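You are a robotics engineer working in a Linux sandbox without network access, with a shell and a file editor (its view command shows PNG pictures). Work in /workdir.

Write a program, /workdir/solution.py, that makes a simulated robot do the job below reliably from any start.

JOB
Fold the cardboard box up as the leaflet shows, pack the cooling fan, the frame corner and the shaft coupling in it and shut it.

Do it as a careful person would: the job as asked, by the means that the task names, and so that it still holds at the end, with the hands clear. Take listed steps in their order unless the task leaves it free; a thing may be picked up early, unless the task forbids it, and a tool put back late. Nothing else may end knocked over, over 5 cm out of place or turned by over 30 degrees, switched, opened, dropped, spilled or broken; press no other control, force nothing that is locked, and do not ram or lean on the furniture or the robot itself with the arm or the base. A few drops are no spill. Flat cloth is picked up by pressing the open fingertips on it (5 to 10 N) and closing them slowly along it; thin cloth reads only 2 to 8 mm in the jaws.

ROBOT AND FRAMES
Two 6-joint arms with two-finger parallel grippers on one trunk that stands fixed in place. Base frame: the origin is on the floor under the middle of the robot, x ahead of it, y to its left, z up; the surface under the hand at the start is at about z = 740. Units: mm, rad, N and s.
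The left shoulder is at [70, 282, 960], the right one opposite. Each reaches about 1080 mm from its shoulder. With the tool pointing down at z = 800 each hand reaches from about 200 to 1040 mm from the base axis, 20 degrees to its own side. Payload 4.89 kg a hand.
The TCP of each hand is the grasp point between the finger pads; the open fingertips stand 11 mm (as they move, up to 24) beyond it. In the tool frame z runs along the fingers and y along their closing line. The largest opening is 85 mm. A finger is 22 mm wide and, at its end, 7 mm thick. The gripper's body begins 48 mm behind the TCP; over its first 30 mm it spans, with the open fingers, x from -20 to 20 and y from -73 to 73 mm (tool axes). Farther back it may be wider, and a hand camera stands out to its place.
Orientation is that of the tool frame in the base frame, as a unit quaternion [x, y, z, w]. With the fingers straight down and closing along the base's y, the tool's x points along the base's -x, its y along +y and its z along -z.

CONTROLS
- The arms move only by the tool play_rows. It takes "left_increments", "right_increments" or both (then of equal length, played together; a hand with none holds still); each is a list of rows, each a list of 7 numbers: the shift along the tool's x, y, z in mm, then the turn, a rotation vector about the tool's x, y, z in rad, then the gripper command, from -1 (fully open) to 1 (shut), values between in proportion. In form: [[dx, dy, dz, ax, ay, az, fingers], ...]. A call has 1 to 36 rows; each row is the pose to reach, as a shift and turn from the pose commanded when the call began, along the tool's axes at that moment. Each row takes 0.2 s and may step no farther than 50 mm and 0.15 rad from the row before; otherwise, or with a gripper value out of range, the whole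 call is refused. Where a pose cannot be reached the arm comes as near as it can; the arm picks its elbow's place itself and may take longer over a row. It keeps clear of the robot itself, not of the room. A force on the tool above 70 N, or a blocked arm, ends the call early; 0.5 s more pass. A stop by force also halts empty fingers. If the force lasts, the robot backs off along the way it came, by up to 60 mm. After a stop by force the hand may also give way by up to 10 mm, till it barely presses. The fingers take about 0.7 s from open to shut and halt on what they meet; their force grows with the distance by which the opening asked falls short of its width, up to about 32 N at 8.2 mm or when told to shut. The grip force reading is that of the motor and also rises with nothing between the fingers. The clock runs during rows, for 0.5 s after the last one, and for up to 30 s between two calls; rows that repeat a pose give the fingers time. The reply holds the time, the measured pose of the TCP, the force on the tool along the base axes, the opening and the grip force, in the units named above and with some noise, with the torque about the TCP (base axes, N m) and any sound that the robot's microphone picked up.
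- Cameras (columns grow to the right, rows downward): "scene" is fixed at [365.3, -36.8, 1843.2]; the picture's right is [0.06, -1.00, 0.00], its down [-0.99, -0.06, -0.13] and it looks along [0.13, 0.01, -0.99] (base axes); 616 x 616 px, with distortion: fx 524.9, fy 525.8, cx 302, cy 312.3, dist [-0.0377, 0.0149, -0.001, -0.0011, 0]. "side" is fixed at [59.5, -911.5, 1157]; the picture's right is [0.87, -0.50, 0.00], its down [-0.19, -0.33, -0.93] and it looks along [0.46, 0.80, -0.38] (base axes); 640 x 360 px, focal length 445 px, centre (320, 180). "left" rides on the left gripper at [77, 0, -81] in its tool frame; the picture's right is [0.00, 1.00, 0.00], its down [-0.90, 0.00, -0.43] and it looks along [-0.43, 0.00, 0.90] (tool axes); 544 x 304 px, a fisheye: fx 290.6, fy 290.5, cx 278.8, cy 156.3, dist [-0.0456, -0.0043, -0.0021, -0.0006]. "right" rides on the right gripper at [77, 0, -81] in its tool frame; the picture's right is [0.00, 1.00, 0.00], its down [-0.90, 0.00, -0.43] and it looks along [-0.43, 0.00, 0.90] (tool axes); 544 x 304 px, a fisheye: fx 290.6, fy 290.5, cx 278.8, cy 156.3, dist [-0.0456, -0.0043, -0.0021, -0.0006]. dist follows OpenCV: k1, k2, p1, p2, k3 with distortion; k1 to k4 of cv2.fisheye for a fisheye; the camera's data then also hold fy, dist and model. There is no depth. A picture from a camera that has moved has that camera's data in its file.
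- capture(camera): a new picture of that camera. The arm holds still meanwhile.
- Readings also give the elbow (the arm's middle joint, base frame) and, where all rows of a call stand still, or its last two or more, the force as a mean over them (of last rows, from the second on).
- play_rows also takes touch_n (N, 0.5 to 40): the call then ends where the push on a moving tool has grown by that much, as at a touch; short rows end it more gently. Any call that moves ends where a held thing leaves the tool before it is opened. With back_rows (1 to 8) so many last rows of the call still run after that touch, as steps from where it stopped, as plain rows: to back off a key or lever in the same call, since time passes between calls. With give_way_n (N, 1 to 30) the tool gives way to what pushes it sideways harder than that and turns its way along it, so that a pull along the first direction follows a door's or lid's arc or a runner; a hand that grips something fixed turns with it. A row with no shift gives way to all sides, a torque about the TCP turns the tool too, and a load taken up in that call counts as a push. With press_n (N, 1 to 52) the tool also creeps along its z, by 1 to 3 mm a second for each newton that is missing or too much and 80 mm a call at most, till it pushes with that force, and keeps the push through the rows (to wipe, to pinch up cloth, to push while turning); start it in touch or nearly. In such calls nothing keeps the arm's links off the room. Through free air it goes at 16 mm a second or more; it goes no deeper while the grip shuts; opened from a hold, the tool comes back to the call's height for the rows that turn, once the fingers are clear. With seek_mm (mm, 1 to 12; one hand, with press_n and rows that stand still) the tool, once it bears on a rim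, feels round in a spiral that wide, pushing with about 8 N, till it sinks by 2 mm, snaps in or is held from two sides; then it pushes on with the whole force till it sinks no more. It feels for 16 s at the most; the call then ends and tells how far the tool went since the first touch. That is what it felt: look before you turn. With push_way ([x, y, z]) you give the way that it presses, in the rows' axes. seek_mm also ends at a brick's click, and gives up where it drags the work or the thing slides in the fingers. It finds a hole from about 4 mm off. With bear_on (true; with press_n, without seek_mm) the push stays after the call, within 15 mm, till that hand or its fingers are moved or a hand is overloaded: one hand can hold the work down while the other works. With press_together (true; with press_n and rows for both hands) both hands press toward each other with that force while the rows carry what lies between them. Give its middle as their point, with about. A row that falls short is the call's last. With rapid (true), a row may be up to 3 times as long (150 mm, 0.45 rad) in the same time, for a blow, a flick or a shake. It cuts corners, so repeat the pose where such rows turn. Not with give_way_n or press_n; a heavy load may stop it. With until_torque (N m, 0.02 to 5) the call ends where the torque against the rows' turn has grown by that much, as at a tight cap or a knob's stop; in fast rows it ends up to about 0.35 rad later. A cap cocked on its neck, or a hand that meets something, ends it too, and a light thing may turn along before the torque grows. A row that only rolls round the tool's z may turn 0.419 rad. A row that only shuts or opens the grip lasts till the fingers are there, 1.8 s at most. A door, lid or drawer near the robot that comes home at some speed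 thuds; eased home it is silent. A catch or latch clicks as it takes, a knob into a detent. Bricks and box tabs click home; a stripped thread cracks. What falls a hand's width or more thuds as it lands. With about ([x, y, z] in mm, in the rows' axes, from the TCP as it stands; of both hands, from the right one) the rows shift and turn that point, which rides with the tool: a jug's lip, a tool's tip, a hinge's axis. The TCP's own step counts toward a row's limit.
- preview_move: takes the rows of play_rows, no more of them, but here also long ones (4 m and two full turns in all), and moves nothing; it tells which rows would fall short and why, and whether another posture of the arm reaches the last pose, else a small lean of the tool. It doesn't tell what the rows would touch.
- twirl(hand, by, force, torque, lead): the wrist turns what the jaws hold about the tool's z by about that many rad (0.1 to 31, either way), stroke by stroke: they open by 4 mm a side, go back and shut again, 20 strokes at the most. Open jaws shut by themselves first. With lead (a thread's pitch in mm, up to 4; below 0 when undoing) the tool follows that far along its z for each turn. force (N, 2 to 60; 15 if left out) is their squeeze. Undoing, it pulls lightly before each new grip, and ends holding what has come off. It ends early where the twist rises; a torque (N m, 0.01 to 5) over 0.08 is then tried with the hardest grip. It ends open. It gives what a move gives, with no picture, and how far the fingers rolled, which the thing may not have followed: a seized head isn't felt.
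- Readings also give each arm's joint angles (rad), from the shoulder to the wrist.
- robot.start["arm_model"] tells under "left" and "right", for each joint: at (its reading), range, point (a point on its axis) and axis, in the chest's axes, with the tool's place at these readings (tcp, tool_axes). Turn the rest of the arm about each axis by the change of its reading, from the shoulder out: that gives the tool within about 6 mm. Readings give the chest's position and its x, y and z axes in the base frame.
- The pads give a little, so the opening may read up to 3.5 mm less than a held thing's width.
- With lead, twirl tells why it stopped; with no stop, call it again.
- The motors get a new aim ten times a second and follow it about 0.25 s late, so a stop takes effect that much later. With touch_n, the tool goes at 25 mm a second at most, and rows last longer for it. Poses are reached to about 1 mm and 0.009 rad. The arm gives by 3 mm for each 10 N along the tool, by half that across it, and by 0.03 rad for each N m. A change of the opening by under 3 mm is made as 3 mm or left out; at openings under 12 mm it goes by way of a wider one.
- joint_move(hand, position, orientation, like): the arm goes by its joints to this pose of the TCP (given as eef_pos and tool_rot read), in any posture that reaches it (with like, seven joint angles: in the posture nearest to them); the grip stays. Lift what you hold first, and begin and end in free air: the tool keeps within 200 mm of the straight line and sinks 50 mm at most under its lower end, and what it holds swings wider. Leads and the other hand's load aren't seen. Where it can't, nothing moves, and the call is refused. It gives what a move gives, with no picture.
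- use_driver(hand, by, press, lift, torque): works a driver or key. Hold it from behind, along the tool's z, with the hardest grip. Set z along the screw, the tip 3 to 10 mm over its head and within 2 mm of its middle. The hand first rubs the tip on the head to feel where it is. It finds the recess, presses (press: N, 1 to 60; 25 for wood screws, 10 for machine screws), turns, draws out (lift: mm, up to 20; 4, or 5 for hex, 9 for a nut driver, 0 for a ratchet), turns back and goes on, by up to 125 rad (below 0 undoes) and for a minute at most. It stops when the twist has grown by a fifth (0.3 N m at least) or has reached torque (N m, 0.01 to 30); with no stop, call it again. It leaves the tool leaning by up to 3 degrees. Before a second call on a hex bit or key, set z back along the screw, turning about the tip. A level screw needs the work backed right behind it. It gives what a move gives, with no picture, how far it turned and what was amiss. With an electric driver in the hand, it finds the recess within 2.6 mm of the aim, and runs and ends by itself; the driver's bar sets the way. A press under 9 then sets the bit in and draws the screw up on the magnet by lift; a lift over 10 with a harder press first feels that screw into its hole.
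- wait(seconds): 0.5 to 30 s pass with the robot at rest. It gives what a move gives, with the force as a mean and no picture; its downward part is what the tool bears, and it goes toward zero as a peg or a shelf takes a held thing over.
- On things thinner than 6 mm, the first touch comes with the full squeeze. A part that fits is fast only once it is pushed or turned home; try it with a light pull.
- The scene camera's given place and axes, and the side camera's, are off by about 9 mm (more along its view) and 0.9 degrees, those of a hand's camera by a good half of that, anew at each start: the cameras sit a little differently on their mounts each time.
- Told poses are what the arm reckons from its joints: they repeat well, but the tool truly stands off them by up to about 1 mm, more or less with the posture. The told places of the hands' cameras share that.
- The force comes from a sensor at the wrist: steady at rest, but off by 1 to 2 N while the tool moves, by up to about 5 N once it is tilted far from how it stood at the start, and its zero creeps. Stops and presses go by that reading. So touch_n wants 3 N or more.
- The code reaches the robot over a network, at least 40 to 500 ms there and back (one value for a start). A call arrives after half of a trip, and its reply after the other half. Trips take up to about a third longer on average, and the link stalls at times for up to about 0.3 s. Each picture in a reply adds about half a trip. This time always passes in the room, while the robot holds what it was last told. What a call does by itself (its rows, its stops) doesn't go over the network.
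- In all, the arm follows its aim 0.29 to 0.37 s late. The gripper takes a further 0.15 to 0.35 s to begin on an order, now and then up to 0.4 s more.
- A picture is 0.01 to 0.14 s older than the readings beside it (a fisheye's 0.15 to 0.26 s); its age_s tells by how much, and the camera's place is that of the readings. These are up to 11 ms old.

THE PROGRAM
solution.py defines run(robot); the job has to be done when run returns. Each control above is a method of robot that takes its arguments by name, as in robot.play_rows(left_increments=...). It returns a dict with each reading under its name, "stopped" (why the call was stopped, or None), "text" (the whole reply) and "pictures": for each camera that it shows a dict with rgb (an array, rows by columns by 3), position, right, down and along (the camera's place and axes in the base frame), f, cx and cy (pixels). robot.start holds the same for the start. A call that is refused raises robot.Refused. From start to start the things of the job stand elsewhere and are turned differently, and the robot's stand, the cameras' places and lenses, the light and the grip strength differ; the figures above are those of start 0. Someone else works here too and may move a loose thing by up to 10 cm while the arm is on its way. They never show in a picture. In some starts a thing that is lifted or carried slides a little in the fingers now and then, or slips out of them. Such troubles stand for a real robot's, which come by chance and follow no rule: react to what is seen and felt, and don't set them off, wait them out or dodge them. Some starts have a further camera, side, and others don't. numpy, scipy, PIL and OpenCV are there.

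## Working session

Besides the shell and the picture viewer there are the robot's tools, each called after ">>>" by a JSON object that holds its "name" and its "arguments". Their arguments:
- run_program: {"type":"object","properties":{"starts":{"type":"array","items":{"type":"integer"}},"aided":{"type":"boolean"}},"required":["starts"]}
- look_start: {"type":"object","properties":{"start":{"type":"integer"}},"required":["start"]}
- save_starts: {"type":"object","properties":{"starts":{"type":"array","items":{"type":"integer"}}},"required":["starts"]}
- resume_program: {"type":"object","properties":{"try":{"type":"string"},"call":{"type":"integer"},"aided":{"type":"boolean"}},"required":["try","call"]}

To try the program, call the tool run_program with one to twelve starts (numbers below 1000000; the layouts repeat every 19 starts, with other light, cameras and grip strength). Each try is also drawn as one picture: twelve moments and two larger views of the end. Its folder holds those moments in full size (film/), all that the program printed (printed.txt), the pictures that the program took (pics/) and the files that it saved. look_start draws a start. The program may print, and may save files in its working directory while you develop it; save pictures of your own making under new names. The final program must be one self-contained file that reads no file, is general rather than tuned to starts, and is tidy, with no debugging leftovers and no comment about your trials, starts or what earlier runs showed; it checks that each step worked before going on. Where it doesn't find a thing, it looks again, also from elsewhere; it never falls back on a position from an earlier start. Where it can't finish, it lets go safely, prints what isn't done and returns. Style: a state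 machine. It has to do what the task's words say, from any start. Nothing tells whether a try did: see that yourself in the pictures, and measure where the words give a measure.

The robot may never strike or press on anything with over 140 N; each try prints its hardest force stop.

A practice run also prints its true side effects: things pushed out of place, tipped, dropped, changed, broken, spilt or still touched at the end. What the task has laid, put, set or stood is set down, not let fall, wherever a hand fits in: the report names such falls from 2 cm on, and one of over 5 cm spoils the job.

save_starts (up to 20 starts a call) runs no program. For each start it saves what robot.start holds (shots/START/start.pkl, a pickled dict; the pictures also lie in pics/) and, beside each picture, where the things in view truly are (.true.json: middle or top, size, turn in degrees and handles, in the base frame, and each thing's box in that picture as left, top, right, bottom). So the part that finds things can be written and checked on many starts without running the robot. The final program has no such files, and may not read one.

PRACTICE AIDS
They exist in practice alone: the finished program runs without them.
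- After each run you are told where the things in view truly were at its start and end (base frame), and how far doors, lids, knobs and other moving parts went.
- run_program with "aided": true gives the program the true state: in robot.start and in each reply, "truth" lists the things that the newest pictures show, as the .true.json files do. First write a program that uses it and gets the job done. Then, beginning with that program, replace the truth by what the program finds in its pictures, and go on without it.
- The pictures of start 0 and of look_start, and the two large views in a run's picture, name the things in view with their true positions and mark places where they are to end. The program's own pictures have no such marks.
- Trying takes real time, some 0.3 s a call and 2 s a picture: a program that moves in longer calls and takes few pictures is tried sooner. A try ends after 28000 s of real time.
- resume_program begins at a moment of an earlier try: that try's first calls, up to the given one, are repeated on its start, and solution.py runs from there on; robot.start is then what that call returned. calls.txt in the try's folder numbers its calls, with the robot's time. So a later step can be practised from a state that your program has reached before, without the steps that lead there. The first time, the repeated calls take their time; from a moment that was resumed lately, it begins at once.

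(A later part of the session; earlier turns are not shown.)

```bash
cd /workdir && cat src/p3.py
```

```text
# ---------------------------------------------------------------------------------------------
# Moving the arms

# A waypoint in the box frame: the middle between the fingertips, the tool's axes, the opening and
# the least number of rows to get there.  What is left out stays as it is.
To = namedtuple("To", "tip axes width rows", defaults=(None, None, None, 1))
REST = To(rows=3)
DOWN = np.diag([-1.0, 1.0, -1.0])
CROSS = {"left": turn(ZZ, -90) @ DOWN, "right": turn(ZZ, 90) @ DOWN}


def lean(way, deg):
    """The turn that tilts a tool so that its body moves towards a level way."""
    return turn(np.cross(ZZ, way), deg)


def finger_length(width):
    """How far the fingertips stand beyond the TCP: they swing on links as they close."""
    link, spread = 57.4, 36.8
    return 11 + np.sqrt(link**2 - (spread - (85 - width) / 2) ** 2) - np.sqrt(link**2 - spread**2)


class Arms:
    """Plays fingertip paths that are given in a frame lying on the table."""

    def __init__(self, robot):
        self.robot, self.reading = robot, robot.start
        self.frame = np.zeros(3)
        self.clicks = 0
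        self.aims = {hand: (*self.measured(hand), float(np.clip(self.width(hand), 0, 85))) for hand in HANDS}
        chest, model = robot.start["chest position"], robot.start["arm_model"]
        self.bases = {hand: np.add(chest, model[hand]["point"][0])[:2] for hand in HANDS}

    def measured(self, hand):
        return (np.array(self.reading[hand + "_eef_pos"], float),
                Rotation.from_quat(self.reading[hand + "_tool_rot"]).as_matrix())

    def sync(self, hand):
        self.aims[hand] = (*self.measured(hand), self.aims[hand][2])

    def in_frame(self, position, axes, width):
        back = turn(ZZ, -self.frame[2])
        tip = position + axes[:, 2] * finger_length(width) - (*self.frame[:2], TABLE_Z)
        return To(back @ tip, back @ axes, width)

    def now(self, hand):
        return self.in_frame(*self.measured(hand), self.aims[hand][2])

    def width(self, hand):
        return self.reading[hand + "_width"]

    def force(self, hand):
        return turn(ZZ, -self.frame[2]) @ self.reading[hand + "_contact_force"]

    def poses(self, hand, path, step, angle_step=0.13):
        """The TCP's poses in the base frame, row by row."""
        rows = []
        tip, axes, width, _ = self.in_frame(*self.aims[hand])
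        for to in path:
            shift = np.zeros(3) if to.tip is None else np.subtract(to.tip, tip)
            swing = np.zeros(3) if to.axes is None else Rotation.from_matrix(axes.T @ to.axes).as_rotvec()
            opening = width if to.width is None else to.width
            n = int(max(to.rows, np.ceil(np.linalg.norm(shift) / step), np.ceil(np.linalg.norm(swing) / angle_step)))
            for k in np.arange(1, n + 1) / n:
                R = turn(ZZ, self.frame[2]) @ axes @ Rotation.from_rotvec(swing * k).as_matrix()
                reach = finger_length(width + (opening - width) * k)
                rows.append((placed(self.frame, tip + shift * k) - R[:, 2] * reach, R, opening))
            tip, axes, width = tip + shift, axes @ Rotation.from_rotvec(swing).as_matrix(), opening
        return rows

    def padded(self, paths, *steps):
        poses = {hand: self.poses(hand, path, *steps) for hand, path in paths.items()}
        n = max(map(len, poses.values()))
        return {hand: rows + rows[-1:] * (n - len(rows)) for hand, rows in poses.items()}, n

    def increments(self, poses, rows=slice(None)):
        arguments = {}
        for hand in poses:
            start, axes, _ = self.aims[hand]
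            arguments[hand + "_increments"] = [
                np.r_[axes.T @ (p - start), Rotation.from_matrix(axes.T @ R).as_rotvec(), 1 - w / 42.5].tolist()
                for p, R, w in poses[hand][rows]]
        return arguments

    def play(self, paths, step=33, exact=True, carrying=False, **options):
        """Plays {hand: path}.  Tells whether a touch ended it; any other stop is trouble."""
        poses, n = self.padded(paths, step)
        done = 0
        while done < n:
            self.reading = self.robot.play_rows(**self.increments(poses, slice(done, done + 36)), **options)
            text, stopped = self.reading["text"], self.reading["stopped"]
            self.clicks += sum(line.count("click") for line in text.splitlines() if line.startswith("heard"))
            row = re.search(r"stopped in row (\d+)", text)
            played = int(row[1]) if row else min(36, n - done)
            short = max(map(float, re.findall(r"short by ([\d.]+) mm", text)), default=None)
            for hand in poses:
                self.aims[hand] = poses[hand][done + played - 1]
                if stopped or short is not None or "press_n" in options:
                    self.sync(hand)
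            if exact and short is not None and short > 3:
                raise Trouble("a pose is out of reach")
            if stopped and "as much as was asked" in text:
                return True
            if stopped and (carrying or "held thing left" not in text):
                raise Trouble(stopped)
            done += max(played - 1, 1) if stopped else played
            if short is not None and done < n:
                raise Trouble("the way is out of reach")
        return False

    def move(self, hand, *path, **options):
        return self.play({hand: path}, **options)

    def travel(self, paths):
        """A quick move through free air, which ends at rest."""
        for hand in paths:
            self.sync(hand)
        self.play({hand: [*path, To(rows=2)] for hand, path in paths.items()}, step=42, exact=False)
        for hand in paths:
            self.sync(hand)

    def lower(self, hand, *path, **options):
        """A move that has to meet nothing."""
        if self.move(hand, *path, touch_n=5, **options):
            raise Trouble(f"something is in the way of the {hand} hand")

    def feel(self, hand, to, **options):
        """Goes on gently till the hand touches; gives the pose there."""
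        if not self.move(hand, to, touch_n=3.5, step=2, **options):
            raise Trouble(f"the {hand} hand felt nothing")
        return self.now(hand)

    def press(self, hand, force, path=(To(rows=6),), way=-ZZ, **options):
        self.sync(hand)
        push_way = (self.now(hand).axes.T @ way).tolist()
        self.move(hand, *path, press_n=force, push_way=push_way, **options)

    def grip(self, hand, low, high, what):
        self.move(hand, To(width=0), REST, To(rows=2))
        self.check_grip(hand, low, high, what)

    def check_grip(self, hand, low, high, what):
        if not low <= self.width(hand) <= high:
            raise Trouble(f"the {what} is not in the {hand} hand")

    def can_reach(self, frame, paths):
        """Asks the robot whether it could play these paths on a box lying at another place."""
        here, self.frame = self.frame, np.asarray(frame, float)
        arguments = self.increments(self.padded(paths, np.inf, np.inf)[0])
        self.frame = here
        try:
            return "fall short" not in self.robot.preview_move(**arguments)["text"]
        except self.robot.Refused:
            return False


# ---------------------------------------------------------------------------------------------
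# How each crease is worked

class Hold(namedtuple("Hold", "hand y tilt force")):
    """Shut fingertips pinning the card to the table, leaning away from the other hand."""

    def at(self, height):
        """So high above the spot; a spot on the lid rises in an arc about the back wall's crease."""
        y = self.y
        if y < -FLOOR_Y:
            y = -FLOOR_Y - np.sqrt(max((y + FLOOR_Y) ** 2 - height**2, 0))
        return To(np.array([0, y, height]), lean(YY * SIDE[self.hand], self.tilt) @ DOWN, 0)


class Fold:
    """A flat panel that one finger's pad first lifts by its edge, and then bends past its aim."""

    WIDTH = 30

    def __init__(self, name, hand, axes, offset, lift, radius, bend, dwell, rest, strokes=1):
        _, self.way, self.crease, outline = PANELS[name]
        self.length = (outline @ self.way).max() - self.crease
        self.name, self.hand, self.axes, self.offset = name, hand, axes, offset
        self.lift, self.radius, self.bend, self.dwell, self.rest = lift, radius, bend, dwell, rest
        self.strokes = strokes

    def pad(self, out, up, tilt=0, rows=1):
        """The outer finger's tip so far out from the crease and up from the table."""
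        R = lean(self.way, tilt)
        tip = self.way * (self.crease + out) + self.offset + ZZ * up - R @ self.way * self.WIDTH / 2
        return To(tip, R @ self.axes, self.WIDTH, rows)

    def pad_of(self, pose):
        across = pose.axes[:, 1]
        tip = pose.tip + across * np.sign(across @ self.way) * self.WIDTH / 2
        return tip @ self.way - self.crease, tip[2]

    def pushing(self, angle):
        """The pad behind the panel as that stands at an angle."""
        (c, s), length = cs(angle), self.length
        if angle > 90:
            return self.pad(self.radius * c + 1.5 * s, 1.5 + self.radius * s - 1.5 * c)
        inward = np.interp(angle, [30, 60, 90], [3, 6, 0])
        under = np.interp(angle, [30, 60, 90], [7, 11, length - self.radius])
        return self.pad((length - inward) * c + 1.5 * s, 1.5 + length * s - under,
                        np.interp(angle, [30, 90], [20, 0]))

    def key_poses(self):
        return [self.pad(self.length + 8, 100, 8), self.pad(self.length + 9, 2, 20),
                self.pushing(40), self.pushing(90), self.pushing(self.bend)]

    def probe(self):
        return (self.way * (self.crease + self.length + 10) + self.offset)[:2]


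def ear_pose(sx, sy, angle, width=0, height=41):
    """Fingers astride the ear at the corner (sx, sy), as that stands at an angle."""
    c, s = cs(angle)
    return To((sx * (FLOOR_X - 45 * s), sy * (EAR_Y + 45 * c), height), turn(ZZ, sx * sy * (angle - 90)) @ DOWN, width)


def ear_key_poses(sy):
    return [ear_pose(1, sy, -30, 45), ear_pose(1, sy, 70), ear_pose(1, sy, 158), ear_pose(1, sy, 90),
            ear_pose(-1, sy, 90), ear_pose(-1, sy, -30, 45), ear_pose(-1, sy, 70), ear_pose(-1, sy, 158)]


def peg_pose(y, z, tilt, width, rows=1):
    """Open fingers over the front wall, given by the tip of the inner one."""
    R = lean(YY, tilt)
    return To(np.array([0, y, z]) + R @ YY * width / 2, R @ DOWN, width, rows)


def on_lid(back, lid, along, inward):
    """(Y, z) of a point that is so far along the lid and off its inner face."""
    (cb, sb), (c, s) = cs(back), cs(back + lid)
    return (-FLOOR_Y - WALL * cb - along * c + inward * s, 1.5 + WALL * sb + along * s + inward * c)


def tipping_pose(angle, width=0):
    """Fingers astride the doubled front wall, with the floor tipped up about its back edge."""
    R, hinge = turn(XX, angle), np.array([0, -FLOOR_Y, CARD / 2])
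    return To(hinge + R @ ((0, EAR_Y, 35) - hinge), R @ DOWN, width)


def push_pose(back, lid, gap=0, along=60):
    """Shut fingertips of the right hand behind the lid."""
    tilt = np.interp(back + lid, [37, 65, 105, 180], [75, 60, 50, 25])
    y, z = on_lid(back, lid, along, -1.5 - gap - 7 * abs(cs(tilt + back + lid - 90)[0]))
    return To((0, y, z), lean(-YY, tilt) @ DOWN, 0)


def cup_pose(lid, gap=0, rows=1):
    """The right hand with one fingertip behind the back wall and the other on the lid."""
    upper, lower = np.array(on_lid(90, lid, 55, -1.5 - gap)), np.array([-83.0 - gap, 38])
    dy, dz = upper - lower
    return To((0, *(upper + lower) / 2), lean(-YY, np.degrees(np.arctan2(dz, dy))) @ DOWN, np.hypot(dy, dz), rows)


def front_pose(y, z, rows=1):
    """The left hand's open fingers, side by side, with their inner edges at (Y, z)."""
    c, s = cs(28)
    return To((0, y + 11 * c, z - 11 * s), lean(YY, 28) @ CROSS["left"], 60, rows)


def flap_pose(lid, flap, gap=0, rows=1):
    """The left hand's fingers behind the lid's flap."""
    (c, s), out, off = cs(flap), np.interp(lid, [63, 77], [28, 22]), 1.5 + gap
    return front_pose(*on_lid(90, lid, LID + out * c + off * s, out * s - off * c), rows)


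FAR_SIDE = Fold("far side", "right", CROSS["right"], -20 * YY, 32, 44, 174, 6, (75, 110), 2)
NEAR_SIDE = Fold("near side", "left", CROSS["left"], 20 * YY, 32, 44, 174, 6, (75, 110), 2)
INNER_WALL = Fold("inner", "left", DOWN, 0 * XX, 42, 44, 90, 0, None)
FAR_WING = Fold("far wing", "right", CROSS["right"], -232 * YY, 36, 38, 176, 10, (88, 112))
NEAR_WING = Fold("near wing", "right", CROSS["right"], -232 * YY, 36, 38, 176, 10, (88, 112))
FLAP = Fold("flap", "right", DOWN, 35 * XX, 35, 37, 105, 2, (40, 80))


class State(Enum):
    SURVEY = auto()
    FAR_SIDE = auto()
    NEAR_SIDE = auto()
    BACK_EARS = auto()
    FRONT_EARS = auto()
    FRONT_WALL = auto()
    INNER_WALL = auto()
    BACK_WALL = auto()
    FAR_WING = auto()
    NEAR_WING = auto()
    FLAP = auto()
    PACK = auto()
    SHUT = auto()
    DONE = auto()


# What a step needs of the box's place (bare zones, table under probes, poses within reach), how
# the box is held meanwhile, and the creases' angles after it.
Task = namedtuple("Task", "hold zones probes poses result")


def fold_task(fold, hold, zone, result):
    return Task(hold, [zone], [fold.probe()], {fold.hand: fold.key_poses()}, result)


TABS = 2
SPRUNG = {"front": 50, "rim": 55, "inner": 55}
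ON_LID = Hold("left", -170, 42, 45)
FRONT_TASK = Task(Hold("right", -45, 35, 40), [rect(-35, 35, 130, 250)], [INNER_WALL.probe()],
                  {"left": [INNER_WALL.pad(64, 2, 20), peg_pose(120, 85, 20, 60), peg_pose(52, 18, 0, 32)]},
                  {"front": 47, "rim": 27, "inner": 6})
LID_ZONES = [rect(-100, 138, -300, -140), rect(-75, 75, -420, -300), rect(-60, 60, 80, 125)]
SHUT_POSES = {"left": [front_pose(83.5, 48)] * 3 + [front_pose(125, 110), flap_pose(58, 55, 15), flap_pose(77, 109)],
              "right": [To((0, -340, 160), lean(-YY, 60) @ DOWN, 0), push_pose(37, 0, 25, 100),
                        push_pose(90, 15), cup_pose(42), cup_pose(58), cup_pose(77)]}
TASKS = {
    State.FAR_SIDE: fold_task(FAR_SIDE, Hold("left", 50, 35, 45), rect(140, 210, -75, 35),
                              {"far side": 88, "far front ear": -38, "far back ear": -38}),
    State.NEAR_SIDE: fold_task(NEAR_SIDE, Hold("right", -50, 35, 45), rect(-205, -140, -10, 50),
                               {"near side": 88, "near front ear": -38, "near back ear": -38}),
    State.BACK_EARS: Task(Hold("left", 50, 35, 20), [rect(-145, 145, -150, -60)], [],
                          {"right": ear_key_poses(-1)}, {"far back ear": 86, "near back ear": 86}),
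    State.FRONT_EARS: Task(Hold("right", -45, 35, 20), [rect(-145, 145, 60, 150)], [],
                           {"left": ear_key_poses(1)}, {"far front ear": 86, "near front ear": 86}),
    State.FRONT_WALL: FRONT_TASK,
    State.INNER_WALL: FRONT_TASK._replace(result={"front": 90, "rim": 90, "inner": 90, "far side": 89, "near side": 89,
                                                  "far front ear": 90, "near front ear": 90}),
    State.BACK_WALL: Task(None, [], [], {"right": [tipping_pose(a) for a in (0, 30, 60, 90)]}, {"back": 38}),
    State.FAR_WING: fold_task(FAR_WING, ON_LID, rect(130, 198, -285, -180), {"far wing": 97}),
    State.NEAR_WING: fold_task(NEAR_WING, ON_LID, rect(-195, -130, -260, -205), {"near wing": 97}),
    State.FLAP: fold_task(FLAP, ON_LID, rect(10, 60, -390, -330), {"flap": 55}),
    State.SHUT: Task(None, LID_ZONES, [], SHUT_POSES, {"back": 88, "lid": 91, "flap": 89}),
}


def key_poses(task):
    return {**task.poses, **({task.hold.hand: [task.hold.at(110), task.hold.at(5)]} if task.hold else {})}
```

```bash
cd /workdir && sed -n 1,330p src/p4.py
```

```text
# ---------------------------------------------------------------------------------------------
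# Where to lay the box for a step

class Planner:
    """Finds places for the box that leave room for the fingers and keep the wrists in reach."""

    WRIST, WANTED = 260, 8

    def __init__(self, arms, site):
        self.arms, self.site = arms, site

    def body_margin(self, shape, poses):
        outline = np.vstack(panel_outlines({**shape, "floor": 0, "back": 0}))[::2, :2]
        middle = np.array([(-60.0, 60), (-60, -60), (-50, -250)])
        return np.minimum(self.site.least(self.site.room, poses, outline) - 5,
                          self.site.least(self.site.footing, poses, middle))

    def work_margin(self, task, poses):
        site = self.site
        margins = [site.least(site.room, poses, outline_points(zone, 12)[0]) for zone in task.zones]
        margins += [site.least(site.footing, poses, probe[None]) - 12 for probe in task.probes]
        for hand, path in key_poses(task).items():
            for to in path:
                wrist = (to.tip - to.axes[:, 2] * self.WRIST)[:2]
                at = placed(np.transpose(poses), np.tile(wrist, (len(poses), 1)))
                margins.append(at[:, 0] - 170)
                margins += [np.linalg.norm(at - base, axis=1) - (270 if name == hand else 240)
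                            for name, base in self.arms.bases.items()]
        return np.min(margins, 0)

    def will_do(self, state, pose, margin):
        task = TASKS[state]
        return self.work_margin(task, [pose])[0] >= margin and self.arms.can_reach(pose, key_poses(task))

    def best_place(self, state, shape, pose, margin):
        """The place that suits this step and as many of the next ones as may be, or None."""
        turns = (-20, -10, 0, 10, 20) if shape else (pose[2],)
        grid = np.meshgrid(np.arange(320, 700, 10), pose[1] + np.arange(-200, 301, 10), turns)
        poses = np.stack(grid, -1).reshape(-1, 3)
        score = -0.1 * np.linalg.norm(poses[:, :2] - pose[:2], axis=1) - 3 * abs(poses[:, 2]) * bool(shape)
        later, least = dict(shape), None
        for step, task in TASKS.items():
            if step.value < state.value:
                continue
            room = np.minimum(self.body_margin(later, poses), self.work_margin(task, poses))
            later.update(task.result)
            if least is None:
                least, suits = room, room >= self.WANTED
                score += 200 * np.minimum(room, self.WANTED + margin)
            elif shape:
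                suits &= room >= self.WANTED
                least = np.where(suits, np.minimum(least, room), least)
                score += 100 * suits
        score += 2 * np.minimum(least, 25)
        lowest = min(0, self.body_margin(shape, [pose])[0] - 3)
        refused = []
        for k in np.argsort(-score)[:1500]:
            if any(np.abs(poses[k] - other).max() < 15 for other in refused):
                continue
            if self.body_margin(shape, np.linspace(pose, poses[k], 16)[1:]).min() < lowest:
                continue
            if self.arms.can_reach(poses[k], key_poses(TASKS[state])):
                return poses[k]
            refused.append(poses[k])
            if len(refused) >= 12:
                break
        return None


# ---------------------------------------------------------------------------------------------
# The job

class Job:
    """The state machine.  Each state does one step, checks it and names the next state."""

    ATTEMPTS, VIEW_HEIGHT, CARRY_HEIGHT = 5, 235, 74

    def __init__(self, robot):
        self.robot, self.arms = robot, Arms(robot)
        self.cameras = {name: Camera(name) for name in ("scene", *HANDS)}
        self.site = Site()
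        self.planner = Planner(self.arms, self.site)
        self.state, self.failures = State.SURVEY, Counter()
        self.pose, self.shape, self.left_limit = None, {}, np.inf
        self.held, self.carried = None, None
        self.hints, self.packed = {}, []
        self.steps = {
            State.SURVEY: self.survey,
            State.FAR_SIDE: lambda: self.fold_panel(FAR_SIDE),
            State.NEAR_SIDE: lambda: self.fold_panel(NEAR_SIDE),
            State.BACK_EARS: lambda: self.fold_ears("right", "back"),
            State.FRONT_EARS: lambda: self.fold_ears("left", "front"),
            State.FRONT_WALL: self.raise_front_wall,
            State.INNER_WALL: self.lock_inner_wall,
            State.BACK_WALL: self.fold_back_wall,
            State.FAR_WING: lambda: self.fold_panel(FAR_WING),
            State.NEAR_WING: lambda: self.fold_panel(NEAR_WING),
            State.FLAP: lambda: self.fold_panel(FLAP),
            State.PACK: self.pack_part,
            State.SHUT: self.shut_lid,
        }

    def run(self):
        while self.state is not State.DONE:
            try:
                self.state = self.steps[self.state]()
            except (Trouble, self.robot.Refused) as trouble:
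                print(f"{self.state.name}: {trouble}")
                self.failures[self.state, len(self.packed)] += 1
                self.recover()
                if self.setbacks() >= self.ATTEMPTS:
                    left = [step.name for step in self.steps if step.value >= self.state.value]
                    print("Not done:", ", ".join(left))
                    return
        print("The box is folded, packed and shut.")

    def next_state(self):
        return State(self.state.value + 1)

    def setbacks(self):
        return self.failures[self.state, len(self.packed)]

    def recover(self):
        """Lets go of everything, draws both hands back and finds the box again."""
        for action in (self.put_down, self.withdraw, self.release, self.look):
            try:
                if self.pose is not None:
                    action()
            except (Trouble, self.robot.Refused) as trouble:
                print(f"While letting go: {trouble}")

    def free_hands(self):
        busy = self.held.hand if self.held else "left" if self.carried else None
        return [hand for hand in HANDS if hand != busy]

    def withdraw(self):
        paths = {}
        for hand in self.free_hands():
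            self.arms.sync(hand)
            tip, axes, width, _ = self.arms.now(hand)
            opening = min(85, self.arms.width(hand) + 16) if width == 0 and self.arms.width(hand) > 1.5 else width
            behind_lid = self.state is State.SHUT and hand == "right" and tip[2] < 150
            back = np.array([0, -330, 130]) if behind_lid else tip - axes[:, 2] * 20 + ZZ * 30
            paths[hand] = [To(width=opening), REST, To(back, rows=4), To((*back[:2], max(back[2], 130 + 110 * behind_lid)))]
        self.arms.play(paths, exact=False)

    # -- Looking ------------------------------------------------------------------------------

    def capture(self, name):
        return View(self.cameras[name], self.robot.capture(camera=name)["pictures"][name])

    def set_pose(self, pose):
        self.pose = self.arms.frame = np.array(pose, float)

    def view_pose(self, hand, roll=0):
        """From where a hand's camera sees its half of the box."""
        on_lid_half = self.state.value >= State.BACK_WALL.value
        y = {"left": (120, 90), "right": (-190, -255)}[hand][on_lid_half]
        axes = turn(ZZ, roll) @ DOWN
        tip = np.array([0, y, self.VIEW_HEIGHT + 45 * (self.shape.get("lid", 0) > 15)]) + axes[:, 0] * 40
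        tip += turn(ZZ, -self.pose[2]) @ XX * max(0, 375 - placed(self.pose, tip)[0])
        return To(tip, axes, 85)

    def go_to_views(self, hands):
        paths = {}
        for hand in hands:
            here, there = self.arms.now(hand), self.view_pose(hand)
            if np.linalg.norm(here.tip - there.tip) > 25 or np.trace(here.axes.T @ there.axes) < 2.9:
                paths[hand] = [To((*here.tip[:2], max(here.tip[2], 110))), there]
        if paths:
            self.arms.travel(paths)

    def go_over_table(self, hand, spot, height):
        """Takes an empty hand to a spot of the base frame."""
        arms = self.arms
        arms.frame = np.zeros(3)
        try:
            tip = arms.now(hand).tip
            there = (spot[0], min(spot[1], self.left_limit), height)
            arms.travel({hand: [To((*tip[:2], max(tip[2], 110))), To(there, DOWN, 85)]})
        finally:
            arms.frame = self.pose

    def look(self, **creases):
        """Finds the box with the free hands' cameras.  The creases named are measured, each
        within the angles given; the angles found are returned."""
        for attempt in range(4):
            hands = self.free_hands()
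            self.go_to_views(hands)
            views = [self.capture(hand) for hand in hands]
            fit = self.fit_box(views, self.pose, creases)
            if fit.quality < 0.75:
                guess = search_box(views, fit.shape, self.pose, 140, 30)
                fit = max(fit, self.fit_box(views, guess, creases), key=lambda f: f.quality)
            if fit.quality >= 0.5:
                far = np.linalg.norm(fit.pose[:2] - self.pose[:2]) > 45
                self.set_pose(fit.pose)
                self.shape.update({name: fit.shape.get(name, 0) for name in creases})
                if not far:
                    return views
            elif self.held:
                self.release()
            elif attempt:
                self.set_pose(search_box([self.capture("scene")], self.shape, self.pose, 200, 45))
        raise Trouble("the box can't be made out")

    def fit_box(self, views, pose, creases):
        shape = dict(self.shape)
        for name, (low, high) in creases.items():
            shape[name] = scan_crease(views, shape, pose, name, range(low, high + 1, 5))
        return BoxFit(views, shape, pose)

    def survey(self):
        """Finds the flat blank, calibrates the hands' cameras on it and maps the table."""
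        arms = self.arms
        self.pose, arms.frame = None, np.zeros(3)
        back = 90 * bool(self.setbacks())
        tips = {hand: arms.now(hand).tip for hand in HANDS}
        arms.travel({hand: [To((*tip[:2], max(tip[2], 300)), width=85), To((max(tip[0] - back, 380), tip[1], 310))]
                     for hand, tip in tips.items()})
        scene = self.capture("scene")
        self.set_pose(search_box([scene], {}, np.array([480, -100, 0.0]), 400, 180))
        if abs(self.pose[2]) > 70:
            self.pose = None
            raise Trouble("no blank is seen lying with its front to the left")
        views = []
        for roll in (55, -55, 0):
            poses = {hand: self.view_pose(hand, roll * SIDE[hand]) for hand in HANDS}
            arms.travel({hand: [to._replace(tip=to.tip + ZZ * 60 * (not views)), to] for hand, to in poses.items()})
            views += [self.capture(hand) for hand in HANDS]
        cameras = [self.cameras[hand] for hand in HANDS]
        for camera in cameras:
            camera.fix = np.zeros(6)
        fit = BoxFit(views, {}, search_box(views[-2:], {}, self.pose, 140, 15), cameras, (14, 8, 4, 3))
        if min(fit.qualities) < 0.7:
            raise Trouble("the views of the blank disagree")
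        self.set_pose(fit.pose)
        for view in views:
            view.camera.tint = view.white
            self.site.add(view)
        self.left_limit = self.pose[1] + 500
        self.site.add_blank(self.pose)
        self.site.update()
        self.note_hints([scene, *views[::2]], placed(self.pose, (80, 330)), 330)
        return self.next_state()

    # -- Holding and shifting the box -----------------------------------------------------------

    def release(self):
        if self.held:
            hold, self.held = self.held, None
            self.arms.sync(hold.hand)
            tip = self.arms.now(hold.hand).tip
            path = [To(tip + hold.at(tip[2] + rise).tip - hold.at(tip[2]).tip, rows=2) for rise in (12, 26, 40, 55, 70, 115)]
            self.arms.travel({hold.hand: path})
            if hold is ON_LID:
                self.shape.update(back=self.shape.pop("floor"))

    def prepare(self):
        """Lays the box where the state's step can be done, pins it there and looks once more."""
        task, arms = TASKS[self.state], self.arms
        self.make_room()
        hold = task.hold
        if hold is None:
            self.release()
            self.look()
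        elif not self.held or self.held[:3] != hold[:3]:
            self.release()
            worker = next(hand for hand in HANDS if hand != hold.hand)
            self.go_to_views([worker])
            tip = arms.now(hold.hand).tip
            arms.travel({hold.hand: [To((*tip[:2], max(tip[2], 110))), hold.at(120), hold.at(72)]})
            self.held = hold
            if hold is ON_LID:
                self.shape.update(floor=self.shape.pop("back"))
            arms.lower(hold.hand, hold.at(55), hold.at(35), hold.at(16))
            if not -1 < arms.feel(hold.hand, hold.at(-6)).tip[2] < 12:
                raise Trouble("the holding hand is not on the card")
            arms.press(hold.hand, hold.force, bear_on=True)
            self.look()
            if not self.held or np.linalg.norm(arms.now(hold.hand).tip[:2] - (0, hold.y)) > 14:
                raise Trouble("the box has been moved")
        elif self.held != hold:
            arms.press(hold.hand, hold.force, bear_on=True)
            self.held = hold
            self.look()
        return task

    def make_room(self):
        margin = 6 * self.setbacks()
        turned = self.shape and abs(self.pose[2]) > 22
        if not turned and self.planner.will_do(self.state, self.pose, margin):
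            return
        self.release()
        for _ in range(3):
            self.look()
            place = self.planner.best_place(self.state, self.shape, self.pose, margin)
            if place is None:
                raise Trouble("there is no room for this step")
            if np.abs(place - self.pose).max() < 4:
                return
            (self.carry_box if self.shape else self.drag_blank)(place)
            self.look()
            if np.abs(place - self.pose).max() < 4 or self.planner.will_do(self.state, self.pose, 0):
                return

    def slide_path(self, to, place):
        """The path of a hand that keeps a pose on the box while that slides to a place."""
        back = turn(ZZ, -self.pose[2])
        return [To(back @ (placed(pose, to.tip) - (*self.pose[:2], TABLE_Z)), turn(ZZ, pose[2] - self.pose[2]) @ to.axes)
                for pose in np.linspace(self.pose, place, 13)[1:]]

    def drag_blank(self, place):
        """Slides the flat blank under the open fingertips, which creep a little on the card."""
        arms = self.arms
        arms.travel({"right": [To((0, -45, 110), DOWN, 85), To((0, -45, 45))]})
        arms.lower("right", To((0, -45, 12)))
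        arms.feel("right", To((0, -45, -6)))
        arms.press("right", 15)
        arms.press("right", 15, self.slide_path(arms.now("right"), place + 0.15 * (place - self.pose)))
        self.set_pose(place)

    def grip_wall(self, hand, to, thickness):
        self.arms.travel({hand: [to._replace(tip=to.tip + ZZ * 85), to._replace(tip=to.tip + ZZ * 33)]})
        self.arms.lower(hand, to)
        self.arms.grip(hand, thickness - 2.5, thickness + 4, "wall")

    def carry_box(self, place):
        """Slides the box over the table by one of its walls."""
        arms = self.arms
```

```bash
cd /workdir && sed -n 330,640p src/p4.py
```

```text
        arms = self.arms
        if self.shape.get("inner", 0) > 80:
            hand, other, grip, thickness = "left", "right", To(np.array([0, EAR_Y, 35]), DOWN, 40), 10
        else:
            hand, other, grip, thickness = "right", "left", To(np.array([98, 0, 37]), CROSS["right"], 40), 4
        y = max(place[1] * SIDE[other], self.pose[1] * SIDE[other]) + (300 if other == "left" else 400)
        self.go_over_table(other, (450, y * SIDE[other]), self.VIEW_HEIGHT)
        self.grip_wall(hand, grip, thickness)
        arms.move(hand, *self.slide_path(grip, place), REST, exact=False)
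        self.set_pose(place)
        arms.move(hand, To(width=35), REST, To((*grip.tip[:2], 110)))

    # -- Folding --------------------------------------------------------------------------------

    def get_under(self, fold, lifted, force=16, radius=None):
        """Brings the pad under a panel's edge.  A panel that lies flat is first lifted by the
        friction of the pad pressed against that edge, so that its crease keeps a gap open."""
        arms, hand, length = self.arms, fold.hand, fold.length
        arms.travel({hand: [fold.pad(length + 7, 110, 8), fold.pad(length + 7, 48, 8)]})
        arms.lower(hand, fold.pad(length + 7, 8, 8))
        table = fold.pad_of(arms.feel(hand, fold.pad(length + 7, -7, 8)))[1]
        if not lifted:
            arms.press(hand, force, [fold.pad(length + 4, table, 8), REST], way=-fold.way)
            out, up = fold.pad_of(arms.now(hand))
            if abs(out + 0.17 * force - length) > 6 or arms.force(hand) @ fold.way < 0.4 * force:
                raise Trouble(f"the edge of the {fold.name} panel is not felt")
            give = 0.33 * force
            r = (radius or length) - give
            arms.move(hand, *[fold.pad(out - r + r * cs(a)[0], up + r * cs(a)[1], 8)
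                              for a in np.linspace(0, fold.lift, 7)[1:]])
            out, up = fold.pad_of(arms.now(hand))
            arms.move(hand, fold.pad(out + give + 6, up, 8), fold.pad(length + 8, 0.6 * up, 14))
        arms.move(hand, fold.pad(length + 8, table + 6, 20), fold.pad(length + 8, table + 2.5, 20), REST,
                  fold.pad(length - 3, table + 2, 20, rows=2))

    def fold_panel(self, fold):
        task = self.prepare()
        self.get_under(fold, self.shape.get(fold.name, 0) > 12)
        up = [fold.pushing(a) for a in (15, 22, 30, 40, 50, 60, 70, 80, 90)]
        over = [fold.pushing(a) for a in np.linspace(90, fold.bend, 7)[1:]]
        back = [fold.pushing(a) for a in np.linspace(fold.bend, 90, 5)[1:]]
        again = [*back[:2], *over[3:], To(rows=fold.dwell)] * (fold.strokes - 1)
        self.arms.move(fold.hand, *up, REST, *over, To(rows=fold.dwell), *again, *back,
                       fold.pad(15, fold.radius + 2), fold.pad(15, 90))
        before, self.shape = self.shape, {**self.shape, **task.result}
        try:
            self.look(**{fold.name: (0, 120)})
        except Trouble:
            self.shape = before
            raise
        angle = self.shape[fold.name]
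        if not fold.rest[0] <= angle <= fold.rest[1]:
            self.shape = before if angle < 12 else {**(self.shape if angle > 60 else before), fold.name: angle}
            raise Trouble(f"the {fold.name} panel stands at {angle:.0f} degrees")
        return self.next_state()

    def fold_ears(self, hand, end):
        """Takes each ear by its faces and bends it well past square, as it springs back."""
        arms, sy = self.arms, SIDE[hand]
        self.prepare()
        for side, sx in (("far", 1), ("near", -1)):
            name = f"{side} {end} ear"
            if self.shape[name] > 75:
                continue
            start = max(self.shape[name], -30)
            arms.travel({hand: [ear_pose(sx, sy, start, 45, 100), ear_pose(sx, sy, start, 45, 68)]})
            arms.lower(hand, ear_pose(sx, sy, start, 45))
            arms.grip(hand, 1.2, 7, name)
            arms.move(hand, *[ear_pose(sx, sy, a) for a in np.linspace(start, 158, 26)[1:]], To(rows=5))
            arms.check_grip(hand, 1.2, 7, name)
            self.shape[name] = TASKS[self.state].result[name]
            arms.move(hand, *[ear_pose(sx, sy, a) for a in np.linspace(158, 90, 11)[1:]],
                      To(width=25), REST, ear_pose(sx, sy, 90, 25, 95)._replace(rows=2))
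        self.look()
        return self.next_state()

    def raise_front_wall(self):
        """Lifts the front wall by the inner wall that hangs on it, and leads that over the ears."""
        task = self.prepare()
        self.get_under(INNER_WALL, False, force=13, radius=64)

        def at(y, z, tilt=0):
            return INNER_WALL.pad(y - INNER_WALL.crease, z, tilt)

        self.arms.move("left", at(194, 11, 20), at(191, 22, 20), at(184, 35, 20), REST, at(170, 50, 20),
                       at(151, 69, 14), at(130, 85, 7), at(107, 95), at(82, 98), REST,
                       at(62, 94), at(48, 82), at(42, 68), To(rows=5),
                       at(48, 82), at(62, 94), at(82, 102), at(105, 108), at(120, 125), To((0, 110, 170)))
        self.shape.update(task.result)
        self.look(front=(0, 90))
        if self.shape["front"] < 25:
            self.shape.update(front=0, rim=0, inner=0)
            raise Trouble("the front wall has not come up")
        return self.next_state()

    def roll_inner_wall(self):
        """The inner finger rolls the inner wall over the ears and down to the floor, while the
        outer one backs the front wall, never past upright."""
        arms, hand = self.arms, "left"
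        if self.shape["inner"] < 30:
            over = [peg_pose(150, 140, 20, 60), peg_pose(148, 82, 20, 60, 3), peg_pose(120, 85, 20, 60),
                    peg_pose(92, 85, 20, 60), peg_pose(68, 78, 20, 60), REST, peg_pose(58, 72, 20, 60),
                    peg_pose(53, 64, 20, 60)]
        else:
            over = [peg_pose(100, 150, 35, 70), peg_pose(90, 78, 35, 70, 3), peg_pose(29, 84, 35, 70, 6), REST]
        arms.travel({hand: over[:1]})
        self.shape.update(SPRUNG)
        arms.move(hand, *over[1:], peg_pose(51, 56, 14, 36, 4), REST, peg_pose(52, 40, 5, 34, 3),
                  peg_pose(52, 18, 0, 34, 4), peg_pose(52, 12, 0, 34, 2), REST)
        arms.move(hand, *[peg_pose(y, 12, 0, width, 3) for y, width in ((57, 29), (62, 24), (67, 19), (71, 13))],
                  peg_pose(74, 12, 0, 13, 3), peg_pose(74, 12, 0, 24, 2), REST)

    def lock_inner_wall(self):
        """Sweeps the inner wall's tabs along the floor to their slots and drags them down into
        these, where they are heard to click.  Then presses the rim square."""
        arms, hand = self.arms, "left"
        task = self.prepare()
        if arms.clicks < TABS:
            self.roll_inner_wall()
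            for force in (17, 20, 23):
                for push, height, rows in ((force, 14, 8), (14, 2, 10)):
                    arms.press(hand, push, [To((*arms.now(hand).tip[:2], height), rows=rows), REST], way=YY)
                if arms.clicks >= TABS:
                    break
            arms.move(hand, peg_pose(68, 6, 0, 24, 3), REST, To((0, EAR_Y, 100)))
        if arms.clicks < TABS:
            self.check_front_wall()
        for x, force in ((0, 26), (53, 33), (-53, 33)):
            arms.travel({hand: [To((x, 77, 95), DOWN, 0), To((x, 77, 72))]})
            arms.feel(hand, To((x, 77, 50)))
            arms.press(hand, force, [To(rows=10)])
            arms.move(hand, To((x, 77, 90), rows=3))
            if arms.clicks >= TABS:
                self.check_front_wall()
                return self.next_state()
        raise Trouble("the tabs have not gone home")

    def check_front_wall(self):
        self.shape.update(TASKS[State.INNER_WALL].result)
        self.look(front=(35, 90))
        if self.shape["front"] < 78:
            self.arms.clicks = 0
            self.shape.update(SPRUNG)
            raise Trouble("the inner wall has sprung out again")

    def fold_back_wall(self):
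        """Tips the box on to its back wall, which the table folds square, and stands it up again."""
        arms, hand = self.arms, "right"
        task = self.prepare()
        self.go_over_table("left", (450, self.pose[1] + 380), self.VIEW_HEIGHT)
        self.grip_wall(hand, tipping_pose(0, 40), 10)
        arc = [tipping_pose(angle) for angle in np.linspace(0, 90, 21)]
        arms.move(hand, *arc[1:], To(rows=15))
        arms.check_grip(hand, 7, 14, "front wall")
        arms.move(hand, *arc[-2::-1], REST, To(width=35), REST, To((0, EAR_Y, 110)), To((0, 0, 235)))
        self.shape.update(task.result)
        self.look(back=(0, 90))
        if self.shape["back"] < 20:
            raise Trouble("the back wall has not come up")
        return self.next_state()

    # -- Packing --------------------------------------------------------------------------------

    def sight(self, view, part, centre, reach):
        hidden = cv2.dilate(view.box_mask(self.shape, self.pose), disc(3))
        return PartFinder(view, hidden, centre, reach).find(part)

    def note_hints(self, views, centre, reach):
        """Remembers where the parts are best seen; each is looked for again before it is taken."""
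        for part in PARTS:
            best = max((self.sight(view, part, centre, reach) for view in views), key=lambda s: s.score)
            if best.score > 0.22 and part not in self.packed:
                self.hints[part] = best.at

    def view_table(self, at, height):
        """A picture of a spot of the table (base frame) by the left hand's camera."""
        self.go_over_table("left", (max(at[0] - 0.3 * height, 340), at[1]), height)
        return self.capture("left")

    def find_part(self, part):
        for attempt in range(6):
            if attempt in (2, 4) or part not in self.hints:
                self.hints.pop(part, None)
                views = [self.view_table(placed(self.pose, (0, 160 + 50 * attempt)), 270), self.capture("scene")]
                self.note_hints(views, placed(self.pose, (30, 200)), 360)
            if part in self.hints:
                hint = self.hints[part]
                seen = self.sight(self.view_table(hint, 155 + 70 * (attempt % 2)), part, hint, 170)
                if seen.score > 0.3:
                    self.hints[part] = seen.at
                    if np.linalg.norm(seen.at - hint) > 30 or attempt % 2:
                        seen = self.sight(self.view_table(seen.at, 155), part, seen.at, 45)
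                    if seen.score > 0.42:
                        self.hints[part] = seen.at
                        return seen
        raise Trouble(f"the {part.name} is not found")

    def grip_turn(self, part, seen):
        """The roll at which the open fingers stand farthest from the other things."""
        others = [at for other, at in self.hints.items() if other is not part and other not in self.packed]
        rolls = np.arange(-60, 61, 15) if part is COUPLING else wrap(seen.turn + np.array([0, 90]), 180)

        def worth(roll):
            fingers = placed((*seen.at, roll), [(0, 45), (0, -45)])
            gaps = [np.linalg.norm(fingers - at, axis=1).min() for at in others]
            return min([70, *gaps]) - 0.15 * abs(roll)

        return max(rolls, key=worth)

    def pick(self, part):
        arms, hand = self.arms, "left"
        seen = self.find_part(part)
        arms.frame = np.r_[seen.at, self.grip_turn(part, seen)]
        try:
            opening = part.size + 26
            arms.travel({hand: [To((0, 0, 110), DOWN, opening), To((0, 0, 56))]})
            arms.lower(hand, To((0, 0, 16)))
            ground = arms.feel(hand, To((0, 0, -7))).tip[2]
            arms.move(hand, To((0, 0, ground + 4)), To((0, 0, ground + 2.5), width=part.size + 8), REST)
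            arms.move(hand, To((0, 0, ground + 1.5), width=0), REST, REST)
            arms.check_grip(hand, part.size - 6 if part is not CORNER else 22, max(part.size + 4, 33), part.name)
            self.carried = part
            arms.move(hand, To((0, 0, 30), rows=3), To((0, 0, self.CARRY_HEIGHT)), carrying=True)
            arms.check_grip(hand, 17, 46, part.name)
        finally:
            arms.frame = self.pose

    def set_down(self, at):
        """Lowers the carried part at a spot of the box frame till it stands, and lets go."""
        arms, hand = self.arms, "left"
        if not arms.move(hand, To((*at, 16)), touch_n=5, carrying=True):
            arms.feel(hand, To((*at, -12)), carrying=True)
        tip = arms.now(hand).tip
        if tip[2] > 20:
            arms.move(hand, To((*at, self.CARRY_HEIGHT)), carrying=True)
            raise Trouble(f"something is in the way of the {self.carried.name}")
        opening = arms.width(hand) + 14
        rise = finger_length(0) - finger_length(opening)
        arms.move(hand, To(tip + ZZ * (0.5 + rise), width=opening), REST, REST)
        self.carried = None
        arms.move(hand, To((*at, 50), rows=3), To((*at, 110)))

    def put_down(self):
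        """Sets a part that is still in the hand back where it was taken from."""
        part, arms = self.carried, self.arms
        if part and arms.width("left") > 12:
            arms.frame = np.r_[self.hints[part], 0]
            try:
                tip = arms.now("left").tip
                arms.travel({"left": [To((*tip[:2], self.CARRY_HEIGHT)), To((0, 0, self.CARRY_HEIGHT))]})
                self.set_down((0, 0))
            finally:
                arms.frame = self.pose
        self.carried = None

    def pack_part(self):
        arms, hand = self.arms, "left"
        part = next(part for part in PARTS if part not in self.packed)
        self.pick(part)
        for _ in range(3):
            arms.move(hand, To((*part.slot, self.CARRY_HEIGHT), DOWN), REST, carrying=True, step=25)
            self.look()
            if np.linalg.norm(arms.now(hand).tip[:2] - part.slot) < 4:
                break
        arms.check_grip(hand, 17, 46, part.name)
        self.set_down(part.slot)
        self.view_table(self.pose, 170)
        self.packed.append(part)
        return self.state if len(self.packed) < len(PARTS) else self.next_state()

    # -- Shutting -------------------------------------------------------------------------------

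    def shut_lid(self):
        """The right hand brings the lid over while the left one first backs the box and then
        steers the flap in behind the front wall."""
        arms = self.arms
        task = self.prepare()
        back, lid = self.shape["back"] - 3, self.shape.get("lid", 0)
        arms.travel({"left": [front_pose(110, 110), front_pose(95, 70)],
                     "right": [To((0, -335, 240), lean(-YY, 30) @ DOWN, 0), To((0, -345, 160), lean(-YY, 60) @ DOWN),
                               To((0, -305, 90), lean(-YY, 75) @ DOWN)]})
        arms.play({"left": [front_pose(90, 48, 2), front_pose(83.5, 48, 2)],
                   "right": [push_pose(back, lid, 25, 100), push_pose(back, lid, 12), REST]})
        arms.move("right", *[push_pose(back + k * (90 - back), max(lid, 15 * k)) for k in (0.15, 0.4, 0.7, 1)],
                  push_pose(90, max(lid, 28)), push_pose(90, max(lid, 40)), REST,
                  cup_pose(42, rows=4), REST, cup_pose(50), cup_pose(58), REST)
        arms.move("left", front_pose(115, 55), front_pose(125, 110), flap_pose(58, 55, 15), REST)
        for stretch in ([(58, 55), (59, 65), (60, 75)], [(61, 85), (62, 95), (63, 105)],
                        [(66, 111), (69, 112)], [(73, 111), (77, 109)]):
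            arms.play({"left": [flap_pose(a, f, rows=2) for a, f in stretch] + [REST],
                       "right": [cup_pose(a, rows=2) for a, _ in stretch] + [REST]})
        arms.move("left", front_pose(90, 75), REST)
        arms.move("right", cup_pose(84, rows=2), cup_pose(91, rows=2), REST, cup_pose(91, 15, 3), REST)
        self.shape.update(task.result)
        self.look(lid=(40, 95), flap=(40, 90))
        if self.shape["lid"] + self.shape["back"] < 172:
            raise Trouble("the lid is not shut")
        return self.next_state()


def run(robot):
    Job(robot).run()
```

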